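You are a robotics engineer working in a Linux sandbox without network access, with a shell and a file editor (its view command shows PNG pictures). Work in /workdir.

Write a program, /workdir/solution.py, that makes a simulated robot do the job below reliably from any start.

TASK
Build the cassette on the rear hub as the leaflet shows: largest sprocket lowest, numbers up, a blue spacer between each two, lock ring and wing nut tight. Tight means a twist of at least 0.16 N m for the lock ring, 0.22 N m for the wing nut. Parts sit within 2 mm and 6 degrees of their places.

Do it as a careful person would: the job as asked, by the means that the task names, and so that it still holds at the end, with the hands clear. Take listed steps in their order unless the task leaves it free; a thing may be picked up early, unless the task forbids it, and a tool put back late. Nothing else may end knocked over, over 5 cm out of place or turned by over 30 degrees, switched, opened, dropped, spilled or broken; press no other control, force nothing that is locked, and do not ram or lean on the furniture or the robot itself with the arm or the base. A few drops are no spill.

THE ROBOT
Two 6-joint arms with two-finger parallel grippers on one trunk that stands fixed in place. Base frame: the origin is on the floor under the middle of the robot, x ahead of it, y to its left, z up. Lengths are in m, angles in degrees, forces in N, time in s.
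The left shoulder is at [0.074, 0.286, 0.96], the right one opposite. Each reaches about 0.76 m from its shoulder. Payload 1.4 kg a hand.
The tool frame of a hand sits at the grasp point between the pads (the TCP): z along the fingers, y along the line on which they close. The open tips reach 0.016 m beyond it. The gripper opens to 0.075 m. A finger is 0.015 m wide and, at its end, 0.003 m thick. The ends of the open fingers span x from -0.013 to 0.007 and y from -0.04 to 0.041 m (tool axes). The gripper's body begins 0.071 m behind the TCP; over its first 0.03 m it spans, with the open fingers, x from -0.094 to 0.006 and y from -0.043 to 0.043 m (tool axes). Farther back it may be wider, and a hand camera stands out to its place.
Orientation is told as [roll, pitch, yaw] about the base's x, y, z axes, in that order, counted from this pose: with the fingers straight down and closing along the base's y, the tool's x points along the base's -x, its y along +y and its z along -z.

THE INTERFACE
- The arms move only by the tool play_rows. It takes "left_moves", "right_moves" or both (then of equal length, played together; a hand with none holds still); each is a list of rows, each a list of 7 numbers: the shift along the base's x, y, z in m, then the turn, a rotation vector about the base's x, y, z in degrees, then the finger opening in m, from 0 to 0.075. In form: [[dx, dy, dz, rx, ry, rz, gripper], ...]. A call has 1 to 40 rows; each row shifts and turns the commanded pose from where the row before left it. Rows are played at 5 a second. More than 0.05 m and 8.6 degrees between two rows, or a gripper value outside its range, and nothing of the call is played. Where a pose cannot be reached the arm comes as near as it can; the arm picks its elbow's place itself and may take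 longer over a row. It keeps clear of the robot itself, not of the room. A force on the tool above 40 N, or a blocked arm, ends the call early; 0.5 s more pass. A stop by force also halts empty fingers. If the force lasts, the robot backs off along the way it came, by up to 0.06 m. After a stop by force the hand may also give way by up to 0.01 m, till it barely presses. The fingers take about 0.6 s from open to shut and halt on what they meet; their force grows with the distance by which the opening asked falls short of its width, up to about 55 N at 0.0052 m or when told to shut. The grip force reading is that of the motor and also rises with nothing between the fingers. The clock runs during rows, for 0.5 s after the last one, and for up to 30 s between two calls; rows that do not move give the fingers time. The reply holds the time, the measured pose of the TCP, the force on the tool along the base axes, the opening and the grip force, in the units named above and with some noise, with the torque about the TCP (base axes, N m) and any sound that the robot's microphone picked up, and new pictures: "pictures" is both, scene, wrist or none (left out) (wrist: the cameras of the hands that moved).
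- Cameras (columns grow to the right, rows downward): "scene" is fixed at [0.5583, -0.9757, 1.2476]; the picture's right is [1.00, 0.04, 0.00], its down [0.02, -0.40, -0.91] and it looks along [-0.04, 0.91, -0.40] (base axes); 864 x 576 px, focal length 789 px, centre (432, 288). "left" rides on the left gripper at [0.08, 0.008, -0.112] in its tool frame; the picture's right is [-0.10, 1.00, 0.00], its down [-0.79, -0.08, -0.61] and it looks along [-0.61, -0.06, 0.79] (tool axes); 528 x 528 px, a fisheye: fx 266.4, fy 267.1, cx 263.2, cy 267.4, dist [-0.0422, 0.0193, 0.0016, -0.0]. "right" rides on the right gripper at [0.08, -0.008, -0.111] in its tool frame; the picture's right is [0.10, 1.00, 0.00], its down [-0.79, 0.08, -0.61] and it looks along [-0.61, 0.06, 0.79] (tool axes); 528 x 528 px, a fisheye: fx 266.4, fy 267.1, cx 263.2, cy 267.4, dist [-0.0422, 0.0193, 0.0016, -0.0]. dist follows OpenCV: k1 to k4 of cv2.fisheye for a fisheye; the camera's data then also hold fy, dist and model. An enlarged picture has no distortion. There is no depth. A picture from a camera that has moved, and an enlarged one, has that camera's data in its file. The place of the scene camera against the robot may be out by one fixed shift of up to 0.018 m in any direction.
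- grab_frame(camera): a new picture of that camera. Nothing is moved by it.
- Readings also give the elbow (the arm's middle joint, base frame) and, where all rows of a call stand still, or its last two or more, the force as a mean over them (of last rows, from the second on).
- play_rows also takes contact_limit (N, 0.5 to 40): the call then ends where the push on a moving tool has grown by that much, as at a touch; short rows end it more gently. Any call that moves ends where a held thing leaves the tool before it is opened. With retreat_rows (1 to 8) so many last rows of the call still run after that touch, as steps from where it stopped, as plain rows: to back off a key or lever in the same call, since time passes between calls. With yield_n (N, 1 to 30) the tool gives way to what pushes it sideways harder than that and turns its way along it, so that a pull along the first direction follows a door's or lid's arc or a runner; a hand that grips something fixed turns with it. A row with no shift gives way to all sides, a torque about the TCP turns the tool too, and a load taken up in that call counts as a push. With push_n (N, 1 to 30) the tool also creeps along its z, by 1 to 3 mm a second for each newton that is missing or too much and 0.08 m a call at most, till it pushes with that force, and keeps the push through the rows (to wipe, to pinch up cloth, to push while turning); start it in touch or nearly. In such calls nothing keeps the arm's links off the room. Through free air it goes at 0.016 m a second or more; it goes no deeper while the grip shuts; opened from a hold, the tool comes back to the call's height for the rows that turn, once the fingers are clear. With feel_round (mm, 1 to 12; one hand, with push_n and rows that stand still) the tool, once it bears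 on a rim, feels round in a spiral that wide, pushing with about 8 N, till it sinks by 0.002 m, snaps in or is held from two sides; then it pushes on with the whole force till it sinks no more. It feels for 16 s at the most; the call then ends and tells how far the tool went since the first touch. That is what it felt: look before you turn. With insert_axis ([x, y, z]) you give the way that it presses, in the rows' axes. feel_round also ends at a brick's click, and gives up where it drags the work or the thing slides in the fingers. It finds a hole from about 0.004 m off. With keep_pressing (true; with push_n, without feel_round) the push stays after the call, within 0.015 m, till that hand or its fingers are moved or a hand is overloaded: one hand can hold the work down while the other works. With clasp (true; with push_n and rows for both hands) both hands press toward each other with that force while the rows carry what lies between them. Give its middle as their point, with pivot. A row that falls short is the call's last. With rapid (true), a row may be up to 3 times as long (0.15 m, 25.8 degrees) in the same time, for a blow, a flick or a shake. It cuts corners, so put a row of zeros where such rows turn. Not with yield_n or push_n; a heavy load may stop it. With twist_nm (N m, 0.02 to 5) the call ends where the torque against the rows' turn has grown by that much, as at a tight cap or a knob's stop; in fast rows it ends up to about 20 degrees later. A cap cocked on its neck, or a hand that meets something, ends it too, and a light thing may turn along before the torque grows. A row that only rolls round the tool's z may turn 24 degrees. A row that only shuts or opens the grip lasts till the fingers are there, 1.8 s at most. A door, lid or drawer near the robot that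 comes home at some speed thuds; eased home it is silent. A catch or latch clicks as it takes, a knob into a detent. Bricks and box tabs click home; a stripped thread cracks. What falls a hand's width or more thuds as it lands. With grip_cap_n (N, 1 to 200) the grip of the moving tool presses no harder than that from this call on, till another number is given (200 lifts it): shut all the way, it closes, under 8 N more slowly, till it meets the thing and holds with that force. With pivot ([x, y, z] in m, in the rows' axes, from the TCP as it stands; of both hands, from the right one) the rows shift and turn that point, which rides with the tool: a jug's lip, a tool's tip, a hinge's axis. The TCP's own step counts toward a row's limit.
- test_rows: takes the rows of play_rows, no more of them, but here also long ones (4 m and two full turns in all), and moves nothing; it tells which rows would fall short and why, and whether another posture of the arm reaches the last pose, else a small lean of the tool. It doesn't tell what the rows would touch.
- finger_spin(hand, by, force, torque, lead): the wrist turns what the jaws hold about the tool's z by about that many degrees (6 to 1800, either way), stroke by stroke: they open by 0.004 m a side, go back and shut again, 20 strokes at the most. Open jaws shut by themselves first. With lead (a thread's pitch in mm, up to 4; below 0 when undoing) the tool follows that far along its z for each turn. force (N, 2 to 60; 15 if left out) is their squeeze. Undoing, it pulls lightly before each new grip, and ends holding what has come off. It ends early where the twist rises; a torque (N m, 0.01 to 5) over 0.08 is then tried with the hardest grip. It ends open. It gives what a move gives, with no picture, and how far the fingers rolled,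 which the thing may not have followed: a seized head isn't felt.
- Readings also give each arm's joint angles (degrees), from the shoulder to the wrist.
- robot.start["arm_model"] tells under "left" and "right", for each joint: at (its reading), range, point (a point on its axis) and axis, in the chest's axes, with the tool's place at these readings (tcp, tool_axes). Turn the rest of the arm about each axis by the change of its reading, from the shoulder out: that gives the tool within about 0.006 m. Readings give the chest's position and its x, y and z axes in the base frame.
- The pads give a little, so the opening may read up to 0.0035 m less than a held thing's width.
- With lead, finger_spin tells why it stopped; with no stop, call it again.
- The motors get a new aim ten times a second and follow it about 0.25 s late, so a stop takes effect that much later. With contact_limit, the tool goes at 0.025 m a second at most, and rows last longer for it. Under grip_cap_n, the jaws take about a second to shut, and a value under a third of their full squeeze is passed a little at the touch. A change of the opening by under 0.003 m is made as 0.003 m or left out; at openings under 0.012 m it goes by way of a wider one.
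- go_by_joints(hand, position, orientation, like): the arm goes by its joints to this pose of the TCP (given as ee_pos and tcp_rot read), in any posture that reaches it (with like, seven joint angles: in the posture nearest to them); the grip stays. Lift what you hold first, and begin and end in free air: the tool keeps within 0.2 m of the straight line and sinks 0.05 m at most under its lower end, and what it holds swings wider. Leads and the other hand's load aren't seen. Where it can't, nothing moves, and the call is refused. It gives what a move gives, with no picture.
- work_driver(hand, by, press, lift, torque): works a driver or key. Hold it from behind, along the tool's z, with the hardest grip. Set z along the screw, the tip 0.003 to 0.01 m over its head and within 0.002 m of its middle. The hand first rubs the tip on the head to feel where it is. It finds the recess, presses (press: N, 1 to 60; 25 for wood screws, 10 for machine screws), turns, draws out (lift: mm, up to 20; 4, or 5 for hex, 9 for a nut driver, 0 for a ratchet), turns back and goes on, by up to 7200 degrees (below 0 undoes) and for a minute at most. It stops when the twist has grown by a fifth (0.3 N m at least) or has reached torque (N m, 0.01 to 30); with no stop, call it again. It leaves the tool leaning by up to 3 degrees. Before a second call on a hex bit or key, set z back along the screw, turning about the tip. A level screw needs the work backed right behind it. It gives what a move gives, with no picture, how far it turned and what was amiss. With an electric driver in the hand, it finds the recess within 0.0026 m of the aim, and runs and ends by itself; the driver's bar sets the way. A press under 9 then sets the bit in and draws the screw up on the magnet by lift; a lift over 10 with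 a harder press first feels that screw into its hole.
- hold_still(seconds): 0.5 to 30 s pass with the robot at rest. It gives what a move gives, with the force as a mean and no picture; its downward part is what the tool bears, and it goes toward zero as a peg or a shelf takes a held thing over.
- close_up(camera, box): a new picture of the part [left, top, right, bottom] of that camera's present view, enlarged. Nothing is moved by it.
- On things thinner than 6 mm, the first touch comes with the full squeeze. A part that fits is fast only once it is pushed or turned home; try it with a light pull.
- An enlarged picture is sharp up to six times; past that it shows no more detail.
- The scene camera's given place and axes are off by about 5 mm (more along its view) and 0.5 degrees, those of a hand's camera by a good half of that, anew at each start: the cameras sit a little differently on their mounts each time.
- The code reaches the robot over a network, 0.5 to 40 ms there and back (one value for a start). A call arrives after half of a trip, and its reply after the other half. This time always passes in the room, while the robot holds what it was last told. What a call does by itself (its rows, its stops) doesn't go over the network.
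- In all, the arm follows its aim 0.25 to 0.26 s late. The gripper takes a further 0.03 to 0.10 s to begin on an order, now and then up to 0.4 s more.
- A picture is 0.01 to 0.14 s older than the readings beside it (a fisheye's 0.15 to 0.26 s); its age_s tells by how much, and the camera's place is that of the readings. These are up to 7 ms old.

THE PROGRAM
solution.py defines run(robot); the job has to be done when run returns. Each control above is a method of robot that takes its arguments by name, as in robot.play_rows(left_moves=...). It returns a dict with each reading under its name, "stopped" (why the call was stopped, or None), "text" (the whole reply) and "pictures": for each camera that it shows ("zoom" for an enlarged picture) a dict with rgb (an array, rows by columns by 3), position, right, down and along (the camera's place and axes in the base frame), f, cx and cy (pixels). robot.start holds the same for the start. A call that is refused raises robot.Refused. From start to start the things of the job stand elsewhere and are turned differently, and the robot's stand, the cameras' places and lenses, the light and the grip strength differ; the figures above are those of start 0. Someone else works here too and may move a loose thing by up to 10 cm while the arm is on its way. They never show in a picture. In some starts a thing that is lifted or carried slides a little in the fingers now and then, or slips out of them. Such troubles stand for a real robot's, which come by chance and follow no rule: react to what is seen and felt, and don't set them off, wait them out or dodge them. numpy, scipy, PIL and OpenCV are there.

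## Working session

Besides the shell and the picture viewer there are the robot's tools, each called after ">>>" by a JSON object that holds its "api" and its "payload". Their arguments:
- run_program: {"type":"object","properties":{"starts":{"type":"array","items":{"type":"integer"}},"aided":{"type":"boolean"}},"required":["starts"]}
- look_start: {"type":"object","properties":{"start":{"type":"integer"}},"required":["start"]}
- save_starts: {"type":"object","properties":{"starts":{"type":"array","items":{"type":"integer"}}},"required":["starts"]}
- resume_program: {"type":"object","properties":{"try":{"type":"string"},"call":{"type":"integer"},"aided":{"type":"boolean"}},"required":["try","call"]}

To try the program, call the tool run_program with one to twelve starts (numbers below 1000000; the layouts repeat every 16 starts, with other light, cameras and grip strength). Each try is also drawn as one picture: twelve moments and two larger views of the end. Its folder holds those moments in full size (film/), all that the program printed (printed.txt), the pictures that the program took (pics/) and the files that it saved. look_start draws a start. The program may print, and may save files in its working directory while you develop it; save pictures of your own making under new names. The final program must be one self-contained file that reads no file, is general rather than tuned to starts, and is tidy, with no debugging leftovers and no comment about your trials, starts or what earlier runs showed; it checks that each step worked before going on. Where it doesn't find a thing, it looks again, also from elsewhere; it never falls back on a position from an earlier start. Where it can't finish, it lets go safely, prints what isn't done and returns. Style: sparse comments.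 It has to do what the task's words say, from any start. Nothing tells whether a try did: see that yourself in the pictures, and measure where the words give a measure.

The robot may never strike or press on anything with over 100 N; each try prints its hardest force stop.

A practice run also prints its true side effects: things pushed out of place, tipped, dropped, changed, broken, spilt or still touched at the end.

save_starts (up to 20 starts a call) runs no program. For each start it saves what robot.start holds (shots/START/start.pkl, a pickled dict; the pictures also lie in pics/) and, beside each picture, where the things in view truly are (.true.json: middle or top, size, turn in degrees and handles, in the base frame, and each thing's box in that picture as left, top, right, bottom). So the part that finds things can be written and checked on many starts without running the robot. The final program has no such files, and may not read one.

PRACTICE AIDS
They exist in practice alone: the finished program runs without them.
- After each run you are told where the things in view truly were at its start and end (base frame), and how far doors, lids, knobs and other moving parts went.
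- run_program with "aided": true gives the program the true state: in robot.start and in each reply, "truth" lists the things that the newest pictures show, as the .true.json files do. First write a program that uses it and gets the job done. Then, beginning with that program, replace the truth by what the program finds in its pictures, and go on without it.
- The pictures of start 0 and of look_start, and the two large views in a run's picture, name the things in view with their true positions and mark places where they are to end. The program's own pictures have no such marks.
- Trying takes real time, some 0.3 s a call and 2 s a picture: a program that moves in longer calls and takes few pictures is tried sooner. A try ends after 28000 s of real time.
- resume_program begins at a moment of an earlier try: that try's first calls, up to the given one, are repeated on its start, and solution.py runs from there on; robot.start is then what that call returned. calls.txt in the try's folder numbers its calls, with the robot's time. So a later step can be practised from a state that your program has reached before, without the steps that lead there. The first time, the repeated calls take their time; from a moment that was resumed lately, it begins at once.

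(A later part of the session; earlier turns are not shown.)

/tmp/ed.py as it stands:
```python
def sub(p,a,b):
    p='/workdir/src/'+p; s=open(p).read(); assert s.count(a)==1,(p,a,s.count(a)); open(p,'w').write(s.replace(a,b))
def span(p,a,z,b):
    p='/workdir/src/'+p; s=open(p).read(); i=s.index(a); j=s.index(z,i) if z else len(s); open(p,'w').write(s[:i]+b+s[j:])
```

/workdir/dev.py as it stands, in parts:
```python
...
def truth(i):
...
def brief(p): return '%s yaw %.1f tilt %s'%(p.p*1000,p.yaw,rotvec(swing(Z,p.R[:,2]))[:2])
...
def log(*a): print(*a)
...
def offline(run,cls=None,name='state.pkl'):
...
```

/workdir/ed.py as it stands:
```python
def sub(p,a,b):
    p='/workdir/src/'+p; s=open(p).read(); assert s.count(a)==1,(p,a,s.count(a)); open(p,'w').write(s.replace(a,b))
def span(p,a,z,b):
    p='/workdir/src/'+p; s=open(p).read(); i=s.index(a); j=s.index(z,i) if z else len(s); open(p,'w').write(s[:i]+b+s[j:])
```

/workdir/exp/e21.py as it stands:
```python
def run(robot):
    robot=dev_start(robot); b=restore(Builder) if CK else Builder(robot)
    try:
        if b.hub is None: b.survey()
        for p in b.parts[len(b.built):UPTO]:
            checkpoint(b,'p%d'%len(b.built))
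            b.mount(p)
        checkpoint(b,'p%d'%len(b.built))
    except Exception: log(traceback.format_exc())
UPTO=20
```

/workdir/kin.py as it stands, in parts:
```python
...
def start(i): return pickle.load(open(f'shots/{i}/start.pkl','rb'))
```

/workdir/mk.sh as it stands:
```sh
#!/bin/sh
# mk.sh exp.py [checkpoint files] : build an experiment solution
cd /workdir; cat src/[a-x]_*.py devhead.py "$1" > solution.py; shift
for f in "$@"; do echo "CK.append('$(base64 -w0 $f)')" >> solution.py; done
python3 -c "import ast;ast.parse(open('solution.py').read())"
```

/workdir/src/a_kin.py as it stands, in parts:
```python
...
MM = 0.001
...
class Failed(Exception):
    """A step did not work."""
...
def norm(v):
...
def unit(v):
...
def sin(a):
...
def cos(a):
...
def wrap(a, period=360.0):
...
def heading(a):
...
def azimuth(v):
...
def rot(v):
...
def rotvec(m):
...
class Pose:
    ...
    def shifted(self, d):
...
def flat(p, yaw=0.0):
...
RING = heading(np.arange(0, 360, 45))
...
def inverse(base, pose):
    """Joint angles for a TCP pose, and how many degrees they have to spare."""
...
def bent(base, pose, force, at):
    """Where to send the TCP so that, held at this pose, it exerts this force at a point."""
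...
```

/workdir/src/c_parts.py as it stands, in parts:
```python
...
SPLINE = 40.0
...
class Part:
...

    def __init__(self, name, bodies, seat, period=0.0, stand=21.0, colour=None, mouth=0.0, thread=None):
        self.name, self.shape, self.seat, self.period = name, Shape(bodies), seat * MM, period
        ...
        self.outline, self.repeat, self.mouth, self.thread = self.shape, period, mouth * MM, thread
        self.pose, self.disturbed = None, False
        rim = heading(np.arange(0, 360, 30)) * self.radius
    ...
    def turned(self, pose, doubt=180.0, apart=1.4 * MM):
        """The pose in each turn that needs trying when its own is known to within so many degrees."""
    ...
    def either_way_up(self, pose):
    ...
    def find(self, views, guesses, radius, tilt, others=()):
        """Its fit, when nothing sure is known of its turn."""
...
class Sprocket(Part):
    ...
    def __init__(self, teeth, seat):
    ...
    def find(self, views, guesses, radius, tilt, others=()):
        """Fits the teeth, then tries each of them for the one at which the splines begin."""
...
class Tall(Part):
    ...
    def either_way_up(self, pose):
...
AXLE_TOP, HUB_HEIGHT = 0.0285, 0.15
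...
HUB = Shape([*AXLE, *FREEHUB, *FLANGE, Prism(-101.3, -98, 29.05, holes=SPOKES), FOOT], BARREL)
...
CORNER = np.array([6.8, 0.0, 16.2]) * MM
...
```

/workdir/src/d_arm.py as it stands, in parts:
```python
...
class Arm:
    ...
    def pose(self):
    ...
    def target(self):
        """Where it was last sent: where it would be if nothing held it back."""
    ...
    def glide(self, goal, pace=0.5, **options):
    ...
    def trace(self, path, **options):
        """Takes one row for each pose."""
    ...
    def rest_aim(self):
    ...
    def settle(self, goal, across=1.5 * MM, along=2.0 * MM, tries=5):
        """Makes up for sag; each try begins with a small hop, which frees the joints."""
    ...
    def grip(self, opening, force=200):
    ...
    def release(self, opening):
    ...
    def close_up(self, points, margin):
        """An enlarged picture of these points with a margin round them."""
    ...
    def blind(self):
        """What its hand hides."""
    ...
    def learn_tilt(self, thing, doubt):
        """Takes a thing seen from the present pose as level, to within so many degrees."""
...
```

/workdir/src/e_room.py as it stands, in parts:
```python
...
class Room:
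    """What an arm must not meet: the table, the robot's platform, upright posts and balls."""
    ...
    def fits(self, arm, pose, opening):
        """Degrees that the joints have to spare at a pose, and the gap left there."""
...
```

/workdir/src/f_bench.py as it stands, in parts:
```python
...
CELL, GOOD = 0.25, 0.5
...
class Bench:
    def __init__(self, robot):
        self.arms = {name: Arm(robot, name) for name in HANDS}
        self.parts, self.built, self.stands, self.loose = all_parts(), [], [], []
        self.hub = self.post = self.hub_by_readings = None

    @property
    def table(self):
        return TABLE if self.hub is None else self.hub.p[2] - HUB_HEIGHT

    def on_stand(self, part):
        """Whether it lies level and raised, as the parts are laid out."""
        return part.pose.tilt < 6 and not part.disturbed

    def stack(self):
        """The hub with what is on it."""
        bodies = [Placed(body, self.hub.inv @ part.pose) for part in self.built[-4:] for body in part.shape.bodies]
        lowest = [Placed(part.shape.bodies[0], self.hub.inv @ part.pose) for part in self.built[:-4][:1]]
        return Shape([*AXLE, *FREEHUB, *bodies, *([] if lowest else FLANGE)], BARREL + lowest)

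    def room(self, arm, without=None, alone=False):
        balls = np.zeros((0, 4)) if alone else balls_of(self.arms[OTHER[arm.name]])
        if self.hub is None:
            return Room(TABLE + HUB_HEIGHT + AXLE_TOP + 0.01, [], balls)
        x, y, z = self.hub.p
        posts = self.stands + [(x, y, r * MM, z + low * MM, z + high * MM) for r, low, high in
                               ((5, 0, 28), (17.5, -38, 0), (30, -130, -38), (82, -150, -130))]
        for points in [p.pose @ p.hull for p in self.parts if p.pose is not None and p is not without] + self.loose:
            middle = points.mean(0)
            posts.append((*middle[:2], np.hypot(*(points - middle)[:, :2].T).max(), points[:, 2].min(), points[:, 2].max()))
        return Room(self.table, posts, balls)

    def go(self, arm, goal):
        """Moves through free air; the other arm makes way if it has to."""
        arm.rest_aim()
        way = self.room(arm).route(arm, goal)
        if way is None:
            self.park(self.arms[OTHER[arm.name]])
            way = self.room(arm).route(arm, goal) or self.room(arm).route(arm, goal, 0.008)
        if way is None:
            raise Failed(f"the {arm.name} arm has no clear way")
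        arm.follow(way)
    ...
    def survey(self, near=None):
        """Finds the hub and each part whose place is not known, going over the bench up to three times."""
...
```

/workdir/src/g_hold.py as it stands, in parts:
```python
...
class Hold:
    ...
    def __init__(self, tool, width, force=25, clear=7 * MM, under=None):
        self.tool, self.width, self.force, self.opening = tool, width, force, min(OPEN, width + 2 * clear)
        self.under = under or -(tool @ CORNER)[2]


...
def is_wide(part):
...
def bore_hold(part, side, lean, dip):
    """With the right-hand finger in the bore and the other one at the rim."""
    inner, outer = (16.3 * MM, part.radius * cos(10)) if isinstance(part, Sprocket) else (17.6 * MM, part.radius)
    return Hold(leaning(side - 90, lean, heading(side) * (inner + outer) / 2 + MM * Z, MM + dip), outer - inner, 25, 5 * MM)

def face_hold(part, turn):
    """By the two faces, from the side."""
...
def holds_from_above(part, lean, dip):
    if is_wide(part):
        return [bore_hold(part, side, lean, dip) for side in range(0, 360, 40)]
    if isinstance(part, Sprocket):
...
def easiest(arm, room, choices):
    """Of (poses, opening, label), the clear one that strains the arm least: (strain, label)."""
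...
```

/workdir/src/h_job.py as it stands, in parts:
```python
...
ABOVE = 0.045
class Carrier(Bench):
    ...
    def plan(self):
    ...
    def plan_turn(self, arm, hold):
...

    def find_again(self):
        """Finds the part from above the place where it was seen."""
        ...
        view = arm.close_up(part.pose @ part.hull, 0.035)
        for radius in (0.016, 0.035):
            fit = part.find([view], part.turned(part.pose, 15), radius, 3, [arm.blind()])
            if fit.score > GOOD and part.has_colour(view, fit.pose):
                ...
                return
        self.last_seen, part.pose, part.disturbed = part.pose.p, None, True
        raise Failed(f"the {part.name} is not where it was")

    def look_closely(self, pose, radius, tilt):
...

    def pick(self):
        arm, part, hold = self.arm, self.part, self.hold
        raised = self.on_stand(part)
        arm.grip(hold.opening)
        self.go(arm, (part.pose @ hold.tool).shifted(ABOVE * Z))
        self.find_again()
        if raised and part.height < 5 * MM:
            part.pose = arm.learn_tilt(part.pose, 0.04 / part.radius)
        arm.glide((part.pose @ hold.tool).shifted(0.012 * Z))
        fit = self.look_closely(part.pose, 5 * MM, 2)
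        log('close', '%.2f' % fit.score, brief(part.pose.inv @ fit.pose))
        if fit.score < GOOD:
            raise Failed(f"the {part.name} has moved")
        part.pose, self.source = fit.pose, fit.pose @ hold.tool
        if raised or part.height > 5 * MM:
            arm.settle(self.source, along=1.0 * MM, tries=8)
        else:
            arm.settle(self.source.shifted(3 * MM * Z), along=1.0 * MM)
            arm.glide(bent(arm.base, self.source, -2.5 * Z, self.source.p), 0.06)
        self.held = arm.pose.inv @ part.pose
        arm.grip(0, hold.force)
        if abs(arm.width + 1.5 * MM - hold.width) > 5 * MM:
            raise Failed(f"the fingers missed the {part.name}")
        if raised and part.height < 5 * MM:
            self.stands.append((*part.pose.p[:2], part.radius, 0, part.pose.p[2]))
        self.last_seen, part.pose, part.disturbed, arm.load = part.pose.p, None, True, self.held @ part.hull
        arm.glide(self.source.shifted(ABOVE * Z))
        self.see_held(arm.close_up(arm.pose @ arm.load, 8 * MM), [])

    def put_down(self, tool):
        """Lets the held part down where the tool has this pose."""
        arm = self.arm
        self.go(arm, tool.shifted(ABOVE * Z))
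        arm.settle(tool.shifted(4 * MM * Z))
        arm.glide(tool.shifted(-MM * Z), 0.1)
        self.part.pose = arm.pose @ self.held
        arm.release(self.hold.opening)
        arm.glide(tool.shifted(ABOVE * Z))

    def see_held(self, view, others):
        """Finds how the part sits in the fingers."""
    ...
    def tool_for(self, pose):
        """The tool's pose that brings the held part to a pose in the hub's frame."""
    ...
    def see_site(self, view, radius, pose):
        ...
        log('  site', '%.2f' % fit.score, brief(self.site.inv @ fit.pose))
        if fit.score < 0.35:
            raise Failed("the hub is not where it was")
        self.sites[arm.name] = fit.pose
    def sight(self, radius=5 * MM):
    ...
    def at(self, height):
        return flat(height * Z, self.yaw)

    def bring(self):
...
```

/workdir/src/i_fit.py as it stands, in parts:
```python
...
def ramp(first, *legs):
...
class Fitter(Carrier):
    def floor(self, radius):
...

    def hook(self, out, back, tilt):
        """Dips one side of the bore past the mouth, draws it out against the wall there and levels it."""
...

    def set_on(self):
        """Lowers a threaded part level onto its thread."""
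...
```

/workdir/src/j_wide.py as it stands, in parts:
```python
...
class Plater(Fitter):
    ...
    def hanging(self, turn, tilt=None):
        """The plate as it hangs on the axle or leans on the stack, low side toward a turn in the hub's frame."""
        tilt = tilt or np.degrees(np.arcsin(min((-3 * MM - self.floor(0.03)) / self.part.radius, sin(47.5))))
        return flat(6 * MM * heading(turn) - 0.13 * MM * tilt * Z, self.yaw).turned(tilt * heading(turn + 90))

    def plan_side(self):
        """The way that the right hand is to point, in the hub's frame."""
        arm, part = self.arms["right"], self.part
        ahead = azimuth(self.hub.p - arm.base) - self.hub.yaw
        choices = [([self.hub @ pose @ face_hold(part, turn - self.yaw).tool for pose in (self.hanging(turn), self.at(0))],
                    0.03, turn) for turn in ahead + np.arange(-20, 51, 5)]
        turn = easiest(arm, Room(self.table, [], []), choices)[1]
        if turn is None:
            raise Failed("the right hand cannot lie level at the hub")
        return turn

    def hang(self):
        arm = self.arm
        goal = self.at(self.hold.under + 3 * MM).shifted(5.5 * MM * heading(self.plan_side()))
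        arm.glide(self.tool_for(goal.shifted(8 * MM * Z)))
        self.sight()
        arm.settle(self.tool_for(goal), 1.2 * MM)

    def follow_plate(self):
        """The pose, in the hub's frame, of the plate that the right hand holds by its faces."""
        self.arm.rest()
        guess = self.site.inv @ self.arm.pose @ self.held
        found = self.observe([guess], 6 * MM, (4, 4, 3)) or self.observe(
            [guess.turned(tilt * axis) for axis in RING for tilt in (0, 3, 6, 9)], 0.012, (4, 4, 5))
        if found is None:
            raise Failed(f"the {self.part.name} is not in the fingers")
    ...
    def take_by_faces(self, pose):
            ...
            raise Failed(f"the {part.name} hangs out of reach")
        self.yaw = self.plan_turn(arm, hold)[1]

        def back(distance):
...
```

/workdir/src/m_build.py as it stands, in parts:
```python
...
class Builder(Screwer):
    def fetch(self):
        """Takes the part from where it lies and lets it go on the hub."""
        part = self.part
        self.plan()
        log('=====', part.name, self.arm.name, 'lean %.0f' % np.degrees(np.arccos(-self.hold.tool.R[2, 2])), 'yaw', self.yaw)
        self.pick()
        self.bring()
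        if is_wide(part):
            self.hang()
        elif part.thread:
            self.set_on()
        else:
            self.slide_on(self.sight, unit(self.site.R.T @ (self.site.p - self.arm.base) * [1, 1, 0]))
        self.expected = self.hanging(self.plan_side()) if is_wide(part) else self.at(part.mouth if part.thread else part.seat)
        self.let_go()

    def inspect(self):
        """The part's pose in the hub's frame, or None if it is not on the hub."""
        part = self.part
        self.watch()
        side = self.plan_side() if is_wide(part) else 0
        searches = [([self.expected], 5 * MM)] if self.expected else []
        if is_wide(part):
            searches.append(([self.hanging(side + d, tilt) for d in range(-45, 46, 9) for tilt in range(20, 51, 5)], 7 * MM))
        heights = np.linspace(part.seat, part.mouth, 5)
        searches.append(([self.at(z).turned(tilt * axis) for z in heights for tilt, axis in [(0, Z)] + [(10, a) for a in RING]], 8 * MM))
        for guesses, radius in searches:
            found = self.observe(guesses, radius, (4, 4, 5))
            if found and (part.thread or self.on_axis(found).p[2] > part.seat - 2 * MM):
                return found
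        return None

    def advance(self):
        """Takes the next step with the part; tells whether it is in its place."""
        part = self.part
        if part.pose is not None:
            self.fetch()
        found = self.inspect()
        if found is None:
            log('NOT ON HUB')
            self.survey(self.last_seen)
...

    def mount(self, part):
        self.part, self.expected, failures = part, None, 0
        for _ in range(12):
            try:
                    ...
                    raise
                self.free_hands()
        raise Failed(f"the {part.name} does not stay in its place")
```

View /tmp/m.png

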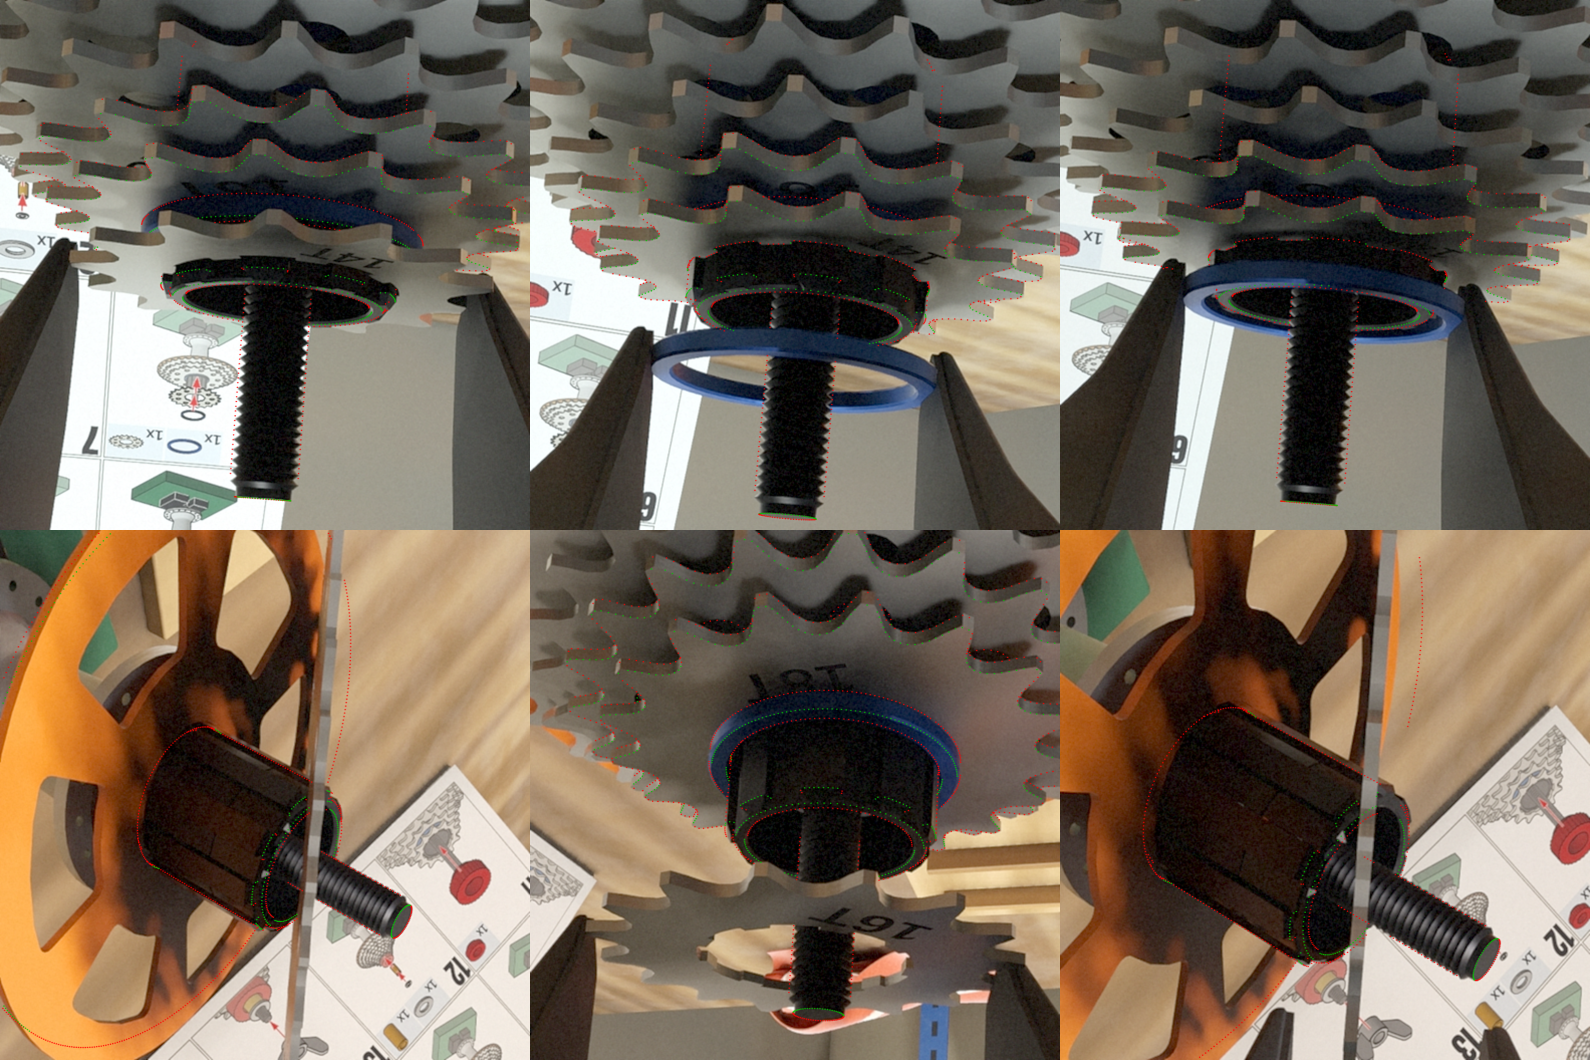

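```bash
cd /workdir && cat >> dev.py <<'E'
def synthetic(i,rng=None,cls=None,noise=.008):
    """a Builder with true poses (small parts from a survey state of the same or any layout, via the right board)"""
    st=pickle.load(open(f'/workdir/shots/{i}/start.pkl','rb'))
    class R: start=st
    b=(cls or Builder)(R); T=truth(i); j=lambda: rng.normal(size=3)*[noise,noise,noise/3] if rng else 0
    hub=[t for t in T if 'hub' in t['name']][0]; b.hub=flat(np.array([*hub['centre'][:2],.89])+j(),hub['yaw'])
    words={32:'thirty-two',28:'twenty-eight',24:'twenty-four',21:'twenty-one',18:'eighteen',16:'sixteen',14:'fourteen'}
    sp=[t for t in T if t['name']=='spacer']; d=j()
    for p in b.parts[:15]:
        c=[t for t in T if (words.get(getattr(p,'teeth',0),'guard') in t['name'])] if p.name!='spacer' else sp[-1:]
        if p.name=='spacer': sp=sp[:-1]
        if c: p.pose=flat(np.array([*c[0]['centre'][:2],c[0]['foot_top_z'][0]])+d+(b.hub.p[2]-.89)*Z,c[0]['yaw'])
    ref=offline('/workdir/runs/017_start4',Builder); A=np.array([ref.parts[k].pose.p for k in (7,9,11,13)]); B=np.array([b.parts[k].pose.p for k in (7,9,11,13)])
    yaw=azimuth(B[1]-B[0])-azimuth(A[1]-A[0]); M=flat(B.mean(0),yaw)@Pose(-A.mean(0))
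    for k in range(15,20): q=M@ref.parts[k].pose; b.parts[k].pose=flat(q.p,q.yaw)
    return b
E
cat > /tmp/f.py <<'E'
from dev import *
rng=np.random.default_rng(1)
for i in (0,1,2,3,4,5,6,7,9,13,14):
  for rep in range(2):
    b=synthetic(i,rng); out=[]
    for p in b.parts:
        if p.pose is None: continue
        b.part=p
        try: b.plan(); out.append(b.arm.name[0]+'%.0f'%np.degrees(np.arccos(-b.hold.tool.R[2,2])))
        except Failed: out.append('FAIL'+p.name[:3])
        if p.height<5*MM: b.stands.append((*p.pose.p[:2], p.radius, 0, p.pose.p[2]))
        p.pose=b.hub@flat(p.seat*Z); b.built.append(p)
    print(i,*out,flush=True)
E
time python3 - < /tmp/f.py
```

```text
0 l40 l40 l44 l40 r44 l40 r44 r44 r44 r44 l44 r44 r44 r44 r44 r44 r44 r44 l44 r40
0 l40 l44 l40 l40 r44 l40 r44 r44 r44 r44 l40 r44 r44 r44 r44 r44 r44 r44 l40 r44
1 l36 l36 l36 l36 r48 l36 r48 r48 l40 r48 l36 r48 r48 r48 r48 r44 l44 r48 l36 r44
1 l36 l36 l36 l36 r48 l36 r48 r48 l40 r48 l36 r48 r48 r48 r48 r44 l40 r48 l36 r44
2 l32 l28 l16 l28 l32 l28 l20 l32 l16 r52 l16 l44 l36 l28 l24 l44 l16 l16 l16 l32
2 l40 l28 l20 l28 l32 l28 l24 l36 l20 FAIL18- l20 l48 l36 l16 l28 l48 l20 l24 l20 l32
3 l32 l28 l20 l28 l44 l28 l36 r48 l24 r52 l20 r52 l48 l20 l36 r52 l20 l28 l20 l48
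3 l32 l28 l20 l28 l44 l28 l32 r52 l20 r52 l20 r52 l48 l20 l36 r52 l20 l28 l20 l44
4 l28 l28 l16 l28 l32 l28 l20 l28 l16 r48 l16 l40 l36 l16 l20 l48 l16 l20 l16 l36
4 l28 l28 l16 l28 l36 l28 l24 l28 l16 r48 l16 l44 l36 l16 l24 r48 l16 l24 l16 l40
5 l28 l28 l16 l28 l32 l28 l20 l28 l16 r48 l16 l40 l36 l16 l20 l48 l16 l20 l16 l36
5 l28 l28 l16 l28 l32 l28 l20 l28 l16 r48 l16 l44 l36 l16 l20 l48 l16 l20 l16 l36
6 l32 l32 l36 l32 l52 l32 l44 l48 l36 FAIL18- l36 FAIL16- l52 l36 l48 FAIL12- l36 l36 l36 l56
6 l36 l36 l36 l36 l52 l36 l44 FAIL21- l36 FAIL18- l36 FAIL16- l52 l36 l48 FAIL12- l36 l40 l36 l56
7 l28 l28 l16 l28 l32 l28 l20 l28 l16 r40 l16 l40 l32 l16 l20 r44 l16 l16 l16 l32
7 l28 l28 l16 l28 l28 l28 l20 l28 l16 r40 l16 l40 l32 l32 l20 r40 l16 l16 l16 l32
9 l28 l28 l24 l28 r48 l28 l44 r44 l28 r44 l24 r48 r44 l24 l44 r44 l28 l40 l24 r40
9 l28 l28 l24 l28 r48 l28 l44 l44 l28 r48 l24 r48 r48 l24 l44 r44 l32 l40 l24 r40
13 l28 l28 l32 l28 r40 l28 r40 r40 l36 r40 l32 r44 r40 l28 r40 r40 l36 r40 l32 r36
13 l28 l28 l28 l28 r40 l28 r40 r40 l36 r40 l28 r40 r40 l32 r40 r40 l36 r40 l28 r36
14 l36 l36 l40 l40 r48 l36 r48 FAIL21- l40 r48 l40 r48 r48 r44 r48 r44 l40 l48 l40 r44
14 l32 l32 l36 l32 r48 l32 r48 r44 l40 r44 l36 r44 r44 l36 r44 r44 l40 r44 l36 r44
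real	0m50.077s
user	0m49.337s
sys	0m0.159s
```

```bash
cd /workdir && cat > /tmp/f.py <<'E'
exec(open('/workdir/ed.py').read())
sub('c_parts.py','self.pose, self.disturbed = None, False','self.pose, self.disturbed, self.raised = None, False, self.height < 5 * MM')
span('f_bench.py','    def on_stand','    def stack','')
sub('g_hold.py','for side in range(0, 360, 40)]','for side in range(0, 360, 20)]')
sub('g_hold.py','''    inner, outer = (16.3 * MM, part.radius * cos(10)) if isinstance(part, Sprocket) else (17.6 * MM, part.radius)
''','''    inner, outer = (16.2 * MM, part.radius * cos(10)) if isinstance(part, Sprocket) else (17.6 * MM, part.radius)
''')
sub('g_hold.py','''        self.under = under or -(tool @ CORNER)[2]
''','''        self.under, self.by_faces = under or -(tool @ CORNER)[2], under is not None
''')
span('h_job.py','    def __init__','    def find_again','''    def __init__(self, robot):
        super().__init__(robot)
        self.arm = self.part = self.hold = self.held = self.source = self.last_seen = None
        self.yaw, self.slant, self.sites, self.clearings = 0.0, 0.0, {}, []

    @property
    def site(self):
        return self.sites.get(self.arm.name, self.hub)

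    def dip(self):
        """How far the fingertips may reach below the part where it lies."""
        part = self.part
        if not part.raised:
            return 0.0
        if is_wide(part):
            return 4.5 * MM
        return 2 * MM if part.name == "spacer" else 2.5 * MM if part.seat > -4 * MM or part.disturbed else 3 * MM

    def best_grasp(self, pose, onward):
        """The easiest way to take the part at a pose and go on with it: (arm, pose, hold, how), or None."""
        part, dip, best = self.part, self.dip(), (np.inf, None)
        for lean, arm in itertools.product(range(28 if is_wide(part) else 16, 77, 4), self.arms.values()):
            if lean < best[0]:
                room = self.room(arm, part, alone=True)
                if norm(pose.p[:2] - self.hub.p[:2]) > 0.03:
                    room.table = (pose @ part.hull)[:, 2].min() - dip - 3 * MM
                grasps = [(way, hold) for way in part.either_way_up(pose) for hold in holds_from_above(part, lean, dip)]
                cost, grasp = easiest(arm, room, [([way @ hold.tool, (way @ hold.tool).shifted(ABOVE * Z)], hold.opening,
                                                   (way, hold)) for way, hold in grasps])
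                if grasp:
                    more, how = onward(arm, *grasp)
                    best = min(best, (lean + max(cost, more), (arm, *grasp, how)), key=lambda b: b[0])
        return best[1]

    def onto_hub(self, arm, _, hold):
        """The strain of holding the part over the hub, and its turn and slant there."""
        part = self.part
        turns = np.arange(0, 360, SPLINE if isinstance(part, Sprocket) else 10)
        for slant in (0,) if part.mouth or hold.by_faces else range(0, 25, 6):
            tool = Pose(R=rot(-slant * hold.tool.R[:, 1])) @ hold.tool
            choices = [([self.hub @ flat(z * Z, yaw) @ tool for z in (ABOVE, part.mouth + 6 * MM)], hold.opening, yaw)
                       for yaw in turns]
            cost, yaw = easiest(arm, Room(self.table, [], []), choices)
            if cost < np.inf:
                return cost + slant + (25 if slant and not is_wide(part) else 0), (yaw, slant)
        return np.inf, None

    def plan(self):
        """Chooses arm and hold for bringing the part to the hub; tells whether there are any."""
        grasp = self.best_grasp(self.part.pose, self.onto_hub)
        if grasp:
            self.arm, self.part.pose, self.hold, (self.yaw, self.slant) = grasp
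        return grasp is not None

    def move_within_reach(self):
        """Puts the part down again, turned or where another one lay, so that an arm can bring it to the hub."""
        part = self.part
        middle = part.pose @ part.middle
        for turn, place in itertools.product((0, 50, -50, 100, -100, 150, -150), [middle] + self.clearings):
            move = flat(np.r_[place[:2], 0], turn) @ Pose(np.r_[-middle[:2], 0])

            def onward(arm, pose, hold):
                tool = move @ pose @ hold.tool
                return easiest(arm, self.room(arm, part, alone=True), [([tool, tool.shifted(ABOVE * Z)], hold.opening, 0)])

            grasp = self.best_grasp(move @ part.pose, self.onto_hub) and self.best_grasp(part.pose, onward)
            if grasp:
                self.arm, part.pose, self.hold, _ = grasp
                self.pick()
                return self.put_down(move @ self.source)
        raise Failed(f"no arm can bring the {part.name} to the hub")

''')
sub('h_job.py','''        self.last_seen, part.pose, part.disturbed = part.pose.p, None, True
        raise Failed(f"the {part.name} is not where it was")''','''        self.lose_sight()
        raise Failed(f"the {part.name} is not where it was")

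    def lose_sight(self):
        part = self.part
        self.last_seen, part.pose, part.disturbed, part.raised = part.pose.p, None, True, False''')
span('h_job.py','    def pick(self):','    def see_held','''    def pick(self):
        arm, part, hold = self.arm, self.part, self.hold
        arm.grip(hold.opening)
        self.go(arm, (part.pose @ hold.tool).shifted(ABOVE * Z))
        self.find_again()
        on_stand = part.raised and not part.disturbed
        if on_stand and part.pose.tilt < 6:
            part.pose = arm.learn_tilt(part.pose, 0.04 / part.radius)
        arm.glide((part.pose @ hold.tool).shifted(0.012 * Z))
        fit = self.look_closely(part.pose, 5 * MM, 2)
        log('close', '%.2f' % fit.score, brief(part.pose.inv @ fit.pose))
        if fit.score < GOOD:
            raise Failed(f"the {part.name} has moved")
        part.pose = self.source = fit.pose
        tool = part.pose @ hold.tool
        if part.raised or part.height > 5 * MM:
            arm.settle(tool, along=1.0 * MM, tries=8)
        else:
            arm.settle(tool.shifted(3 * MM * Z), along=1.0 * MM)
            arm.glide(bent(arm.base, tool, -2.5 * Z, tool.p), 0.06)
        self.held = arm.pose.inv @ part.pose
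        arm.grip(0, hold.force)
        if abs(arm.width + 1.5 * MM - hold.width) > 5 * MM:
            raise Failed(f"the fingers missed the {part.name}")
        if on_stand:
            self.stands.append((*part.pose.p[:2], part.radius, 0, part.pose.p[2]))
        elif not part.disturbed:
            self.clearings.append(part.pose @ part.middle)
        self.lose_sight()
        arm.load = self.held @ part.hull
        arm.glide(tool.shifted(ABOVE * Z), 0.3)
        self.see_held(arm.close_up(arm.pose @ arm.load, 8 * MM), [])

    def put_down(self, pose):
        """Sets the held part down at a pose."""
        arm, part, tool = self.arm, self.part, pose @ self.held.inv
        self.go(arm, tool.shifted(ABOVE * Z))
        arm.settle(tool.shifted(3 * MM * Z), 1.0 * MM, 1.5 * MM)
        arm.glide(tool, 0.1)
        part.pose, part.raised = arm.pose @ self.held, any(norm(pose.p[:2] - stand[:2]) < MM for stand in self.stands)
        self.stands = [stand for stand in self.stands if norm(pose.p[:2] - stand[:2]) > MM]
        arm.release(self.hold.opening)
        arm.glide(tool.shifted(ABOVE * Z))

''')
sub('h_job.py','if fit.score < 0.35:\n            raise Failed("the hub','if fit.score < 0.3:\n            raise Failed("the hub')
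sub('h_job.py','''        return flat(height * Z, self.yaw)
''','''        pose = flat(height * Z, self.yaw)
        return pose @ Pose(R=rot(-self.slant * self.hold.tool.R[:, 1])) if self.slant else pose
''')
sub('h_job.py','''        for radius in (0.016, 0.035):
            fit = part.find([view], part.turned(part.pose, 15), radius, 3, [arm.blind()])''','''        for radius, tilt in ((0.016, 3), (0.035, 10)):
            fit = part.find([view], part.turned(part.pose, 15), radius, tilt, [arm.blind()])''')

span('i_fit.py','    def hook(','    def set_on','''    def hook(self, out, tilt, bias):
        """Dips one side of the bore past the mouth, draws it out against the wall there and levels it."""
        def tool(back, height, share, pull, press):
            pose = self.at(self.part.mouth + height * MM).shifted(bias - back * MM * out)
            return self.pushing(pose.turned(share * tilt * np.cross(out, Z)), pull * out - press * Z)

        self.arm.settle(tool(4, 6, 1, 0, 0), 1.2 * MM, 3 * MM, 3)
        self.arm.trace([tool(*row) for row in ramp(
            (4, 5, 1, 0, 0), (4, 0, 1, 0, 0, 2), (4, 0, 1, 0, 2, 3), (0, 0, 1, 0, 2, 3), (0, 0, 1, 2.5, 2, 3),
            (0, -1, 0.4, 2.5, 2, 4), (0, -2, 0, 1.5, 2, 3), (0, -4, 0, 0, 2, 4))])

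    def press(self, height):
        """Presses the part down from a height, rocking it a little."""
        self.arm.trace([self.pushing(self.at(height).turned(rock * axis), -force * Z) for force, rock, axis in
                        [(2, 0, X), (3, 0, X)] + [(4, 1.2, axis) for axis in RING] + [(4, 0, X), (2, 0, X)]])

    def slide_on(self, sight, out):
        """Gets the held part's bore over the mouth and lowers it as far as there is room for the fingers."""
        arm, part, bias = self.arm, self.part, np.zeros(3)
        under = self.hold.under if self.hold.by_faces else -(self.held.inv @ CORNER)[2]
        lowest = max(part.seat, self.floor(part.radius + MM) + under)
        deep, most = max(part.mouth - 2.5 * MM, lowest + 1.3 * MM), 3.5 if lowest > part.mouth - 4 * MM else 9
        arm.glide(self.tool_for(self.at(part.mouth + 0.011)))
        sight()
        for attempt in range(10):
            self.hook(out, min(most + 1.5 * (attempt % 2), 7 + 2 * (attempt % 3)), bias)
            found = sight()
            if deep < found.p[2] < part.mouth + 0.7 * MM and norm(found.p[:2]) < 1.2 * MM or deep < found.p[2] < part.mouth - MM:
                self.press(found.p[2])
                found = sight()
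            if found.p[2] < deep and found.tilt < 5:
                arm.glide(self.tool_for(self.at(lowest + MM)), 0.3)
                arm.settle(arm.target, 3 * MM, 2 * MM, 3)
                return
            log('  MISS', attempt)
            bias = np.clip(0.7 * bias - 0.5 * found.p * [1, 1, 0], -2.5 * MM, 2.5 * MM)
            arm.glide(self.tool_for(self.at(part.mouth + 8 * MM)), 0.15)
        raise Failed(f"the {part.name} does not go on")

''')
span('j_wide.py','    def plan_side','    def follow_plate','''    def plan_side(self):
        """The way, in the hub's frame, that the hand which takes the hanging part is to point."""
        arm, part = self.arms["right"], self.part
        ahead = azimuth(self.hub.p - arm.base) - self.hub.yaw
        if not is_wide(part):
            return (ahead + azimuth(self.hub.p - self.arms["left"].base) - self.hub.yaw) / 2
        choices = [([self.hub @ pose @ face_hold(part, turn - self.yaw).tool
                     for pose in (self.hanging(turn), flat(0 * Z, self.yaw))], 0.03, turn)
                   for turn in ahead + np.arange(-20, 51, 5)]
        turn = easiest(arm, Room(self.table, [], []), choices)[1]
        if turn is None:
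            raise Failed("the right hand cannot lie level at the hub")
        return turn

    def hang(self):
        arm, side = self.arm, self.plan_side()
        goal = self.at(self.hold.under + (3 + 12 * sin(self.slant)) * MM).shifted(5.5 * MM * heading(side))
        arm.glide(self.tool_for(goal.shifted(8 * MM * Z)))
        self.sight()
        arm.settle(self.tool_for(goal), 1.2 * MM)
        self.let_go()
        self.slant = 0.0
        return self.hanging(side)

''')
sub('j_wide.py','''        self.yaw = self.plan_turn(arm, hold)[1]
''','''        self.yaw, self.slant = self.onto_hub(arm, pose, hold)[1] or (pose.yaw - wrap(pose.yaw, SPLINE), 0.0)
''')
sub('j_wide.py','''        tilt = tilt or np.degrees(np.arcsin(min((-3 * MM - self.floor(0.03)) / self.part.radius, sin(47.5))))
''','''        tilt = tilt or np.degrees(np.arcsin(np.clip(-self.floor(0.03) / (self.part.radius + 9 * MM), 0, sin(47.5))))
''')
span('m_build.py','    def fetch','    def mount','''    def fetch(self):
        """Takes the part from where it lies and lets it go on the hub; gives the pose that it should have there."""
        part = self.part
        if not self.plan():
            self.move_within_reach()
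            return None
        log('=====', part.name, self.arm.name, 'lean %.0f' % np.degrees(np.arccos(-self.hold.tool.R[2, 2])), 'yaw', self.yaw, 'slant', self.slant)
        self.pick()
        self.bring()
        if is_wide(part) or self.slant:
            return self.hang()
        if part.thread:
            self.set_on()
        else:
            self.slide_on(self.sight, unit(self.site.R.T @ (self.site.p - self.arm.base) * [1, 1, 0]))
        self.let_go()
        return self.at(part.mouth if part.thread else part.seat)

    def places_to_look(self):
        """Sets of poses that the part may have on the hub, the likeliest first."""
        part = self.part
        if self.expected:
            yield [self.expected]
        for sides in (range(-45, 46, 9), range(54, 180, 12), range(180, 307, 12)) if not part.mouth else ():
            side, tilt = self.plan_side(), self.hanging(0).tilt
            yield [self.hanging(side + turn, tilt + more) for turn in sides for more in (-5, 0, 5, 10) if tilt + more < 53]
        yield [flat(z * Z, self.yaw).turned(10 * axis) for z in np.linspace(part.seat, part.mouth, 5) for axis in (0 * Z, *RING)]

    def inspect(self):
        """The part's pose in the hub's frame, or None if it is not on the hub."""
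        self.watch()
        for guesses in self.places_to_look():
            found = self.observe(guesses, 7 * MM, (4, 4, 5))
            if found and self.on_axis(found).p[2] > self.part.seat - 2 * MM:
                return found
        return None

    def advance(self):
        """Takes the next step with the part; tells whether it is in its place."""
        part = self.part
        if part.pose is not None:
            self.expected = self.fetch()
            return False
        found = self.inspect()
        if found is None:
            log('NOT ON HUB')
            self.survey(self.last_seen)
            return False
        centred = self.on_axis(found)
        log('SEAT', part.name, brief(centred.shifted(-part.seat * Z)))
        if part.thread and self.is_on_thread(centred):
            centred = self.screw(flat(centred.p[2] * Z, centred.yaw))
        elif part.thread or abs(centred.p[2] - part.seat) > 1.3 * MM or centred.tilt > 3.5:
            self.expected = found
            if is_wide(part):
                self.lay_on(found)
                self.expected = self.at(part.seat)
            else:
                part.pose = self.hub @ found
                part.raised = part.height < 5 * MM and found.p[2] - self.floor(part.radius) > 4.5 * MM
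            return False
        part.pose = self.hub @ flat(part.seat * Z, centred.yaw)
        return True

    def free_hand(self):
        """Lets go of whatever is held, where that does no harm, and draws back."""
        arm = self.arm
        if arm is None:
            return
        arm.rest_aim()
        if len(arm.load) and self.hold.by_faces:
            return self.draw_out()
        if len(arm.load) and arm.width > self.hold.width - 8 * MM:
            at = self.site.inv @ arm.pose @ self.held
            if at.p[2] > AXLE_TOP + 5 * MM or norm(at.p[:2]) > 0.02:
                return self.put_down(self.source)
        arm.release(max(arm.opening, self.hold.opening))
        arm.glide(arm.target.shifted(ABOVE * Z), 0.3)

''')
sub('m_build.py','self.free_hands()','self.free_hand()')
sub('m_build.py','range(12)','range(20)')
E
python3 - < /tmp/f.py
cat > /tmp/f.py <<'E'
from dev import *
rng=np.random.default_rng(1)
for i in (0,2,3,6,7,14):
  for rep in range(2):
    b=synthetic(i,rng); out=[]
    for p in b.parts:
        if p.pose is None: continue
        b.part=p; t=time.time()
        out.append(b.arm.name[0]+'%.0f'%np.degrees(np.arccos(-b.hold.tool.R[2,2]))+('/%d'%b.slant if b.slant else '') if b.plan() else 'FAIL'+p.name[:3])
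        if b.slant and not is_wide(p):
            b.slant=0; p.pose=b.hub@b.hanging(b.plan_side()); p.disturbed=True; out.append('(%.0f:'%p.pose.tilt+(b.arm.name[0]+'%.0f'%np.degrees(np.arccos(-b.hold.tool.R[2,2]))+'/%d'%b.slant if b.plan() else 'FAIL')+')')
        elif p.height<5*MM: b.stands.append((*p.pose.p[:2], p.radius, 0, p.pose.p[2]))
        p.pose=b.hub@flat(p.seat*Z); b.built.append(p)
    print(i,*out,flush=True)
b=offline('runs/017_start8',Builder); b.part=b.parts[19]; print(b.plan())
b.pick=lambda: setattr(b,'source',b.part.pose); b.put_down=lambda p: print(b.arm.name,brief(p),brief(b.source))
t=time.time(); b.move_within_reach(); print(time.time()-t)
E
time python3 - < /tmp/f.py
```

```text
0 l40 l40 l44 l40 r44 l40 r44 r44 r44 r44 l44 r44 r44 r44 r44 r44 r44 r44 l44 r40
0 l40 l40 l40 l44 r44 l40 r44 r44 r44 r44 l40 r44 r44 r44 r44 r44 r44 r44 l40 r44
2 l32 l28 l16 l28 l32 l28 l20 l28 l16 r44/12 l16 l48 l36 l16 l24 l48 l16 l16 l16 l32
2 l32 l28 l16 l28 l28 l28 l20 l32 l16 r44/12 l16 l44 l32 l24 l24 l44 l16 l16 l16 l28
3 l28 l28 l16 l28 l40 l28 l32 l40 l20 r48 l16 r48 l48 r48 l36 r48 l16 l28 l16 l44
3 l36 l28 l24 l28 l44 l28 l36 l44 l24 r52 l24 r52 l48 l16 l40 r52 l24 l28 l24 l44
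6 l36 l36 l36 l36 l52 l36 l44 r48/12 l36 r48/12 l36 r36/24 (20:l56/0) l52 l36 l48 r48/12 (9:l44/0) l36 l36 l36 l56
6 l36 l36 l36 l36 l52 l36 l40 r48/12 l36 r52/12 l36 r44/18 (20:l56/0) l52 l36 l44 r48/12 (9:l48/0) l36 l36 l36 l56
7 l28 l28 l16 l28 l28 l28 l20 l28 l16 r40 l16 l40 l32 l16 l20 r44 l16 l16 l16 l32
7 l28 l28 l16 l28 l32 l28 l24 l28 l16 r40 l16 r40 l36 l16 l24 r40 l16 l20 l16 l36
14 l36 l32 l36 l36 r48 l36 r48 r48 l40 r48 l36 r48 r48 l36 r48 r44 l40 l52 l36 r44
14 l36 l32 l36 l36 r48 l36 r48 r48 l40 r48 l36 r52 r48 l40 r48 r44 l40 r48 l36 r44
FalseTraceback (most recent call last):
  File "<stdin>", line 17, in <module>
  File "solution_src", line 1235, in move_within_reach
dev.Failed: no arm can bring the wing nut to the hub

real	0m40.708s
user	0m39.591s
sys	0m0.170s
```

```bash
cd /workdir && cat > /tmp/f.py <<'E'
exec(open('/workdir/ed.py').read())
sub('h_job.py','def best_grasp(self, pose, onward):','def best_grasp(self, pose, onward, senses=(1,)):')
sub('h_job.py','''                grasps = [(way, hold) for way in part.either_way_up(pose) for hold in holds_from_above(part, lean, dip)]
''','''                grasps = [(way, hold) for way in part.either_way_up(pose) for sense in senses
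                          for hold in holds_from_above(part, sense * lean, dip)]
''')
sub('h_job.py','''            grasp = self.best_grasp(move @ part.pose, self.onto_hub) and self.best_grasp(part.pose, onward)
''','''            senses = (1, -1) if isinstance(part, Tall) else (1,)
            grasp = self.best_grasp(move @ part.pose, self.onto_hub) and self.best_grasp(part.pose, onward, senses)
''')
E
python3 - < /tmp/f.py
cat > /tmp/f.py <<'E'
from dev import *
for run in ('runs/017_start8','runs/017_start7','runs/017_start0'):
  b=offline(run,Builder); p=b.part=b.parts[19]; home=p.pose; out=[]
  for q in b.parts[:19]: q.pose=None
  for a in range(0,360,30):
    p.pose=home.turned(Z*a,home@p.middle)
    if b.plan(): out.append(b.arm.name[0]); continue
    b.pick=lambda: setattr(b,'source',b.part.pose); b.put_down=lambda p: out.append('relay%s%.0f'%(b.arm.name[0],rotvec(p.R@b.source.R.T)[2]))
    try: b.move_within_reach()
    except Failed: out.append('FAIL')
  print(*out)
E
time python3 - < /tmp/f.py; ./mk.sh exp/e21.py
```

```text
r FAIL FAIL relayr50 r r r r r r r r
r r r r r r r FAIL FAIL FAIL FAIL r
r relayr-50 relayr50 relayr50 r r r r r r r r
real	0m5.986s
user	0m5.803s
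sys	0m0.076s
```

```bash
cd /workdir && cat > /tmp/f.py <<'E'
from dev import *
for run,angs in (('runs/017_start8',(30,60)),('runs/017_start7',(210,240,300))):
  b=offline(run,Builder); p=b.part=b.parts[19]; home=p.pose; arm=b.arms['right']
  for q in b.parts[:19]: q.pose=None
  print(brief(home),home.R[2],(home@p.hull)[:,2].min())
  for a in angs:
    pose=p.pose=home.turned(Z*a,home@p.middle); room=b.room(arm,p,alone=True); room.table=(pose@p.hull)[:,2].min()-3*MM
    print(a,'zaz %.0f'%azimuth(pose.R[:,2]),'bearing %.0f'%azimuth(pose.p-arm.base))
    for lean in (60,76,90,-90,-76,-60):
        h=max(holds_from_above(p,lean,0),key=lambda h:-(pose@h.tool).R[2,2]); t=pose@h.tool
        print('    ',lean,inverse(arm.base,t)[0],'%.0f %.1f'%(room.fits(arm,t,h.opening)[0],room.fits(arm,t,h.opening)[1]*1e3))
E
python3 - < /tmp/f.py
```

```text
[ 299.61 -237.27  756.16] yaw -135.1 tilt [-62.35 -64.08] [-0.01  1.    0.01] 0.7471600154253165
30 zaz 166 bearing 16
     60 [  44.3    17.76  170.93  -25.77  -24.33 -124.96] -7 -1000.0
     76 [  32.17    7.24  162.28    0.54   -9.08 -134.3 ] -16 -1000.0
     90 [  23.43    9.49  151.36   19.09    1.04 -142.35] -24 -1000.0
     -90 [ 12.1   22.06 133.05  25.04   1.03  26.31] 42 7.1
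     -76 [ 16.82  12.35 146.11   9.57  -6.15  30.49] 29 -9.9
     -60 [ 24.49   5.68 159.78  -9.65 -17.27  35.2 ] 15 -37.1
60 zaz -164 bearing 17
     60 [  17.19   24.81  181.96  -56.19    0.05 -178.35] -60 -1000.0
     76 [  16.64    3.65  167.28   -4.35    0.63 -178.97] -61 -1000.0
     90 [  16.38    8.41  152.77   19.4     0.86 -179.4 ] -61 -1000.0
     -90 [ 16.2   23.1  131.34  26.14   0.86   0.41] 44 7.1
     -76 [ 16.25  12.28 146.37   7.93   0.72   0.66] 29 -8.4
     -60 [ 16.41   4.11 163.15 -16.68   0.43   0.97] 12 -35.6
[ 251.38 -212.05  750.77] yaw -3.8 tilt [87.15  7.43] [-0.15  0.99  0.04] 0.7418852416783963
210 zaz 125 bearing 19
     60 [ 58.82  24.05 151.86   8.54 -28.35 -62.42] 23 -43.9
     76 [ 47.06  11.17 158.54   4.34 -13.04 -77.24] 16 -27.6
     90 [ 33.56   4.82 160.05   6.51   2.7  -90.92] 15 -16.2
     -90 [  6.92  10.5  154.41   8.58   6.27  62.6 ] 21 2.5
     -76 [ 19.21   4.32 159.34   4.99  -8.77  74.72] 16 -14.8
     -60 [ 35.5    5.39 159.95   6.53 -27.59  91.13] 15 -26.6
240 zaz 155 bearing 20
     60 [ 58.87  17.77 172.1  -21.35 -26.46 -96.2 ] 3 -62.5
     76 [  40.97    3.21  170.07   -5.75   -7.06 -113.42] 5 -46.1
     90 [  26.51    2.33  162.64    9.77    7.34 -127.83] -10 -1000.0
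     -90 [  8.48  15.48 146.92  14.87   8.61  34.01] 28 -17.0
     -76 [ 15.66   5.53 158.28   1.92  -1.12  41.91] 17 -40.1
     -60 [ 28.28  -0.21 168.83 -12.03 -17.03  52.36] 6 -63.7
300 zaz -145 bearing 23
     60 [ -6.96  19.57 180.9  -36.79  23.9  144.15] -26 -1000.0
     76 [  3.57   3.75 168.54   2.15  13.21 150.6 ] -33 -1000.0
     90 [ 10.1    8.13 155.75  22.07   6.81 155.06] -37 -1000.0
     -90 [ 18.38  22.08 136.36  26.46   7.59 -16.63] 39 2.9
     -76 [ 14.86  11.32 150.1   10.52  11.86 -17.91] 25 -18.8
     -60 [  9.33   2.77 165.39 -10.49  18.47 -19.36] 10 -47.0
```

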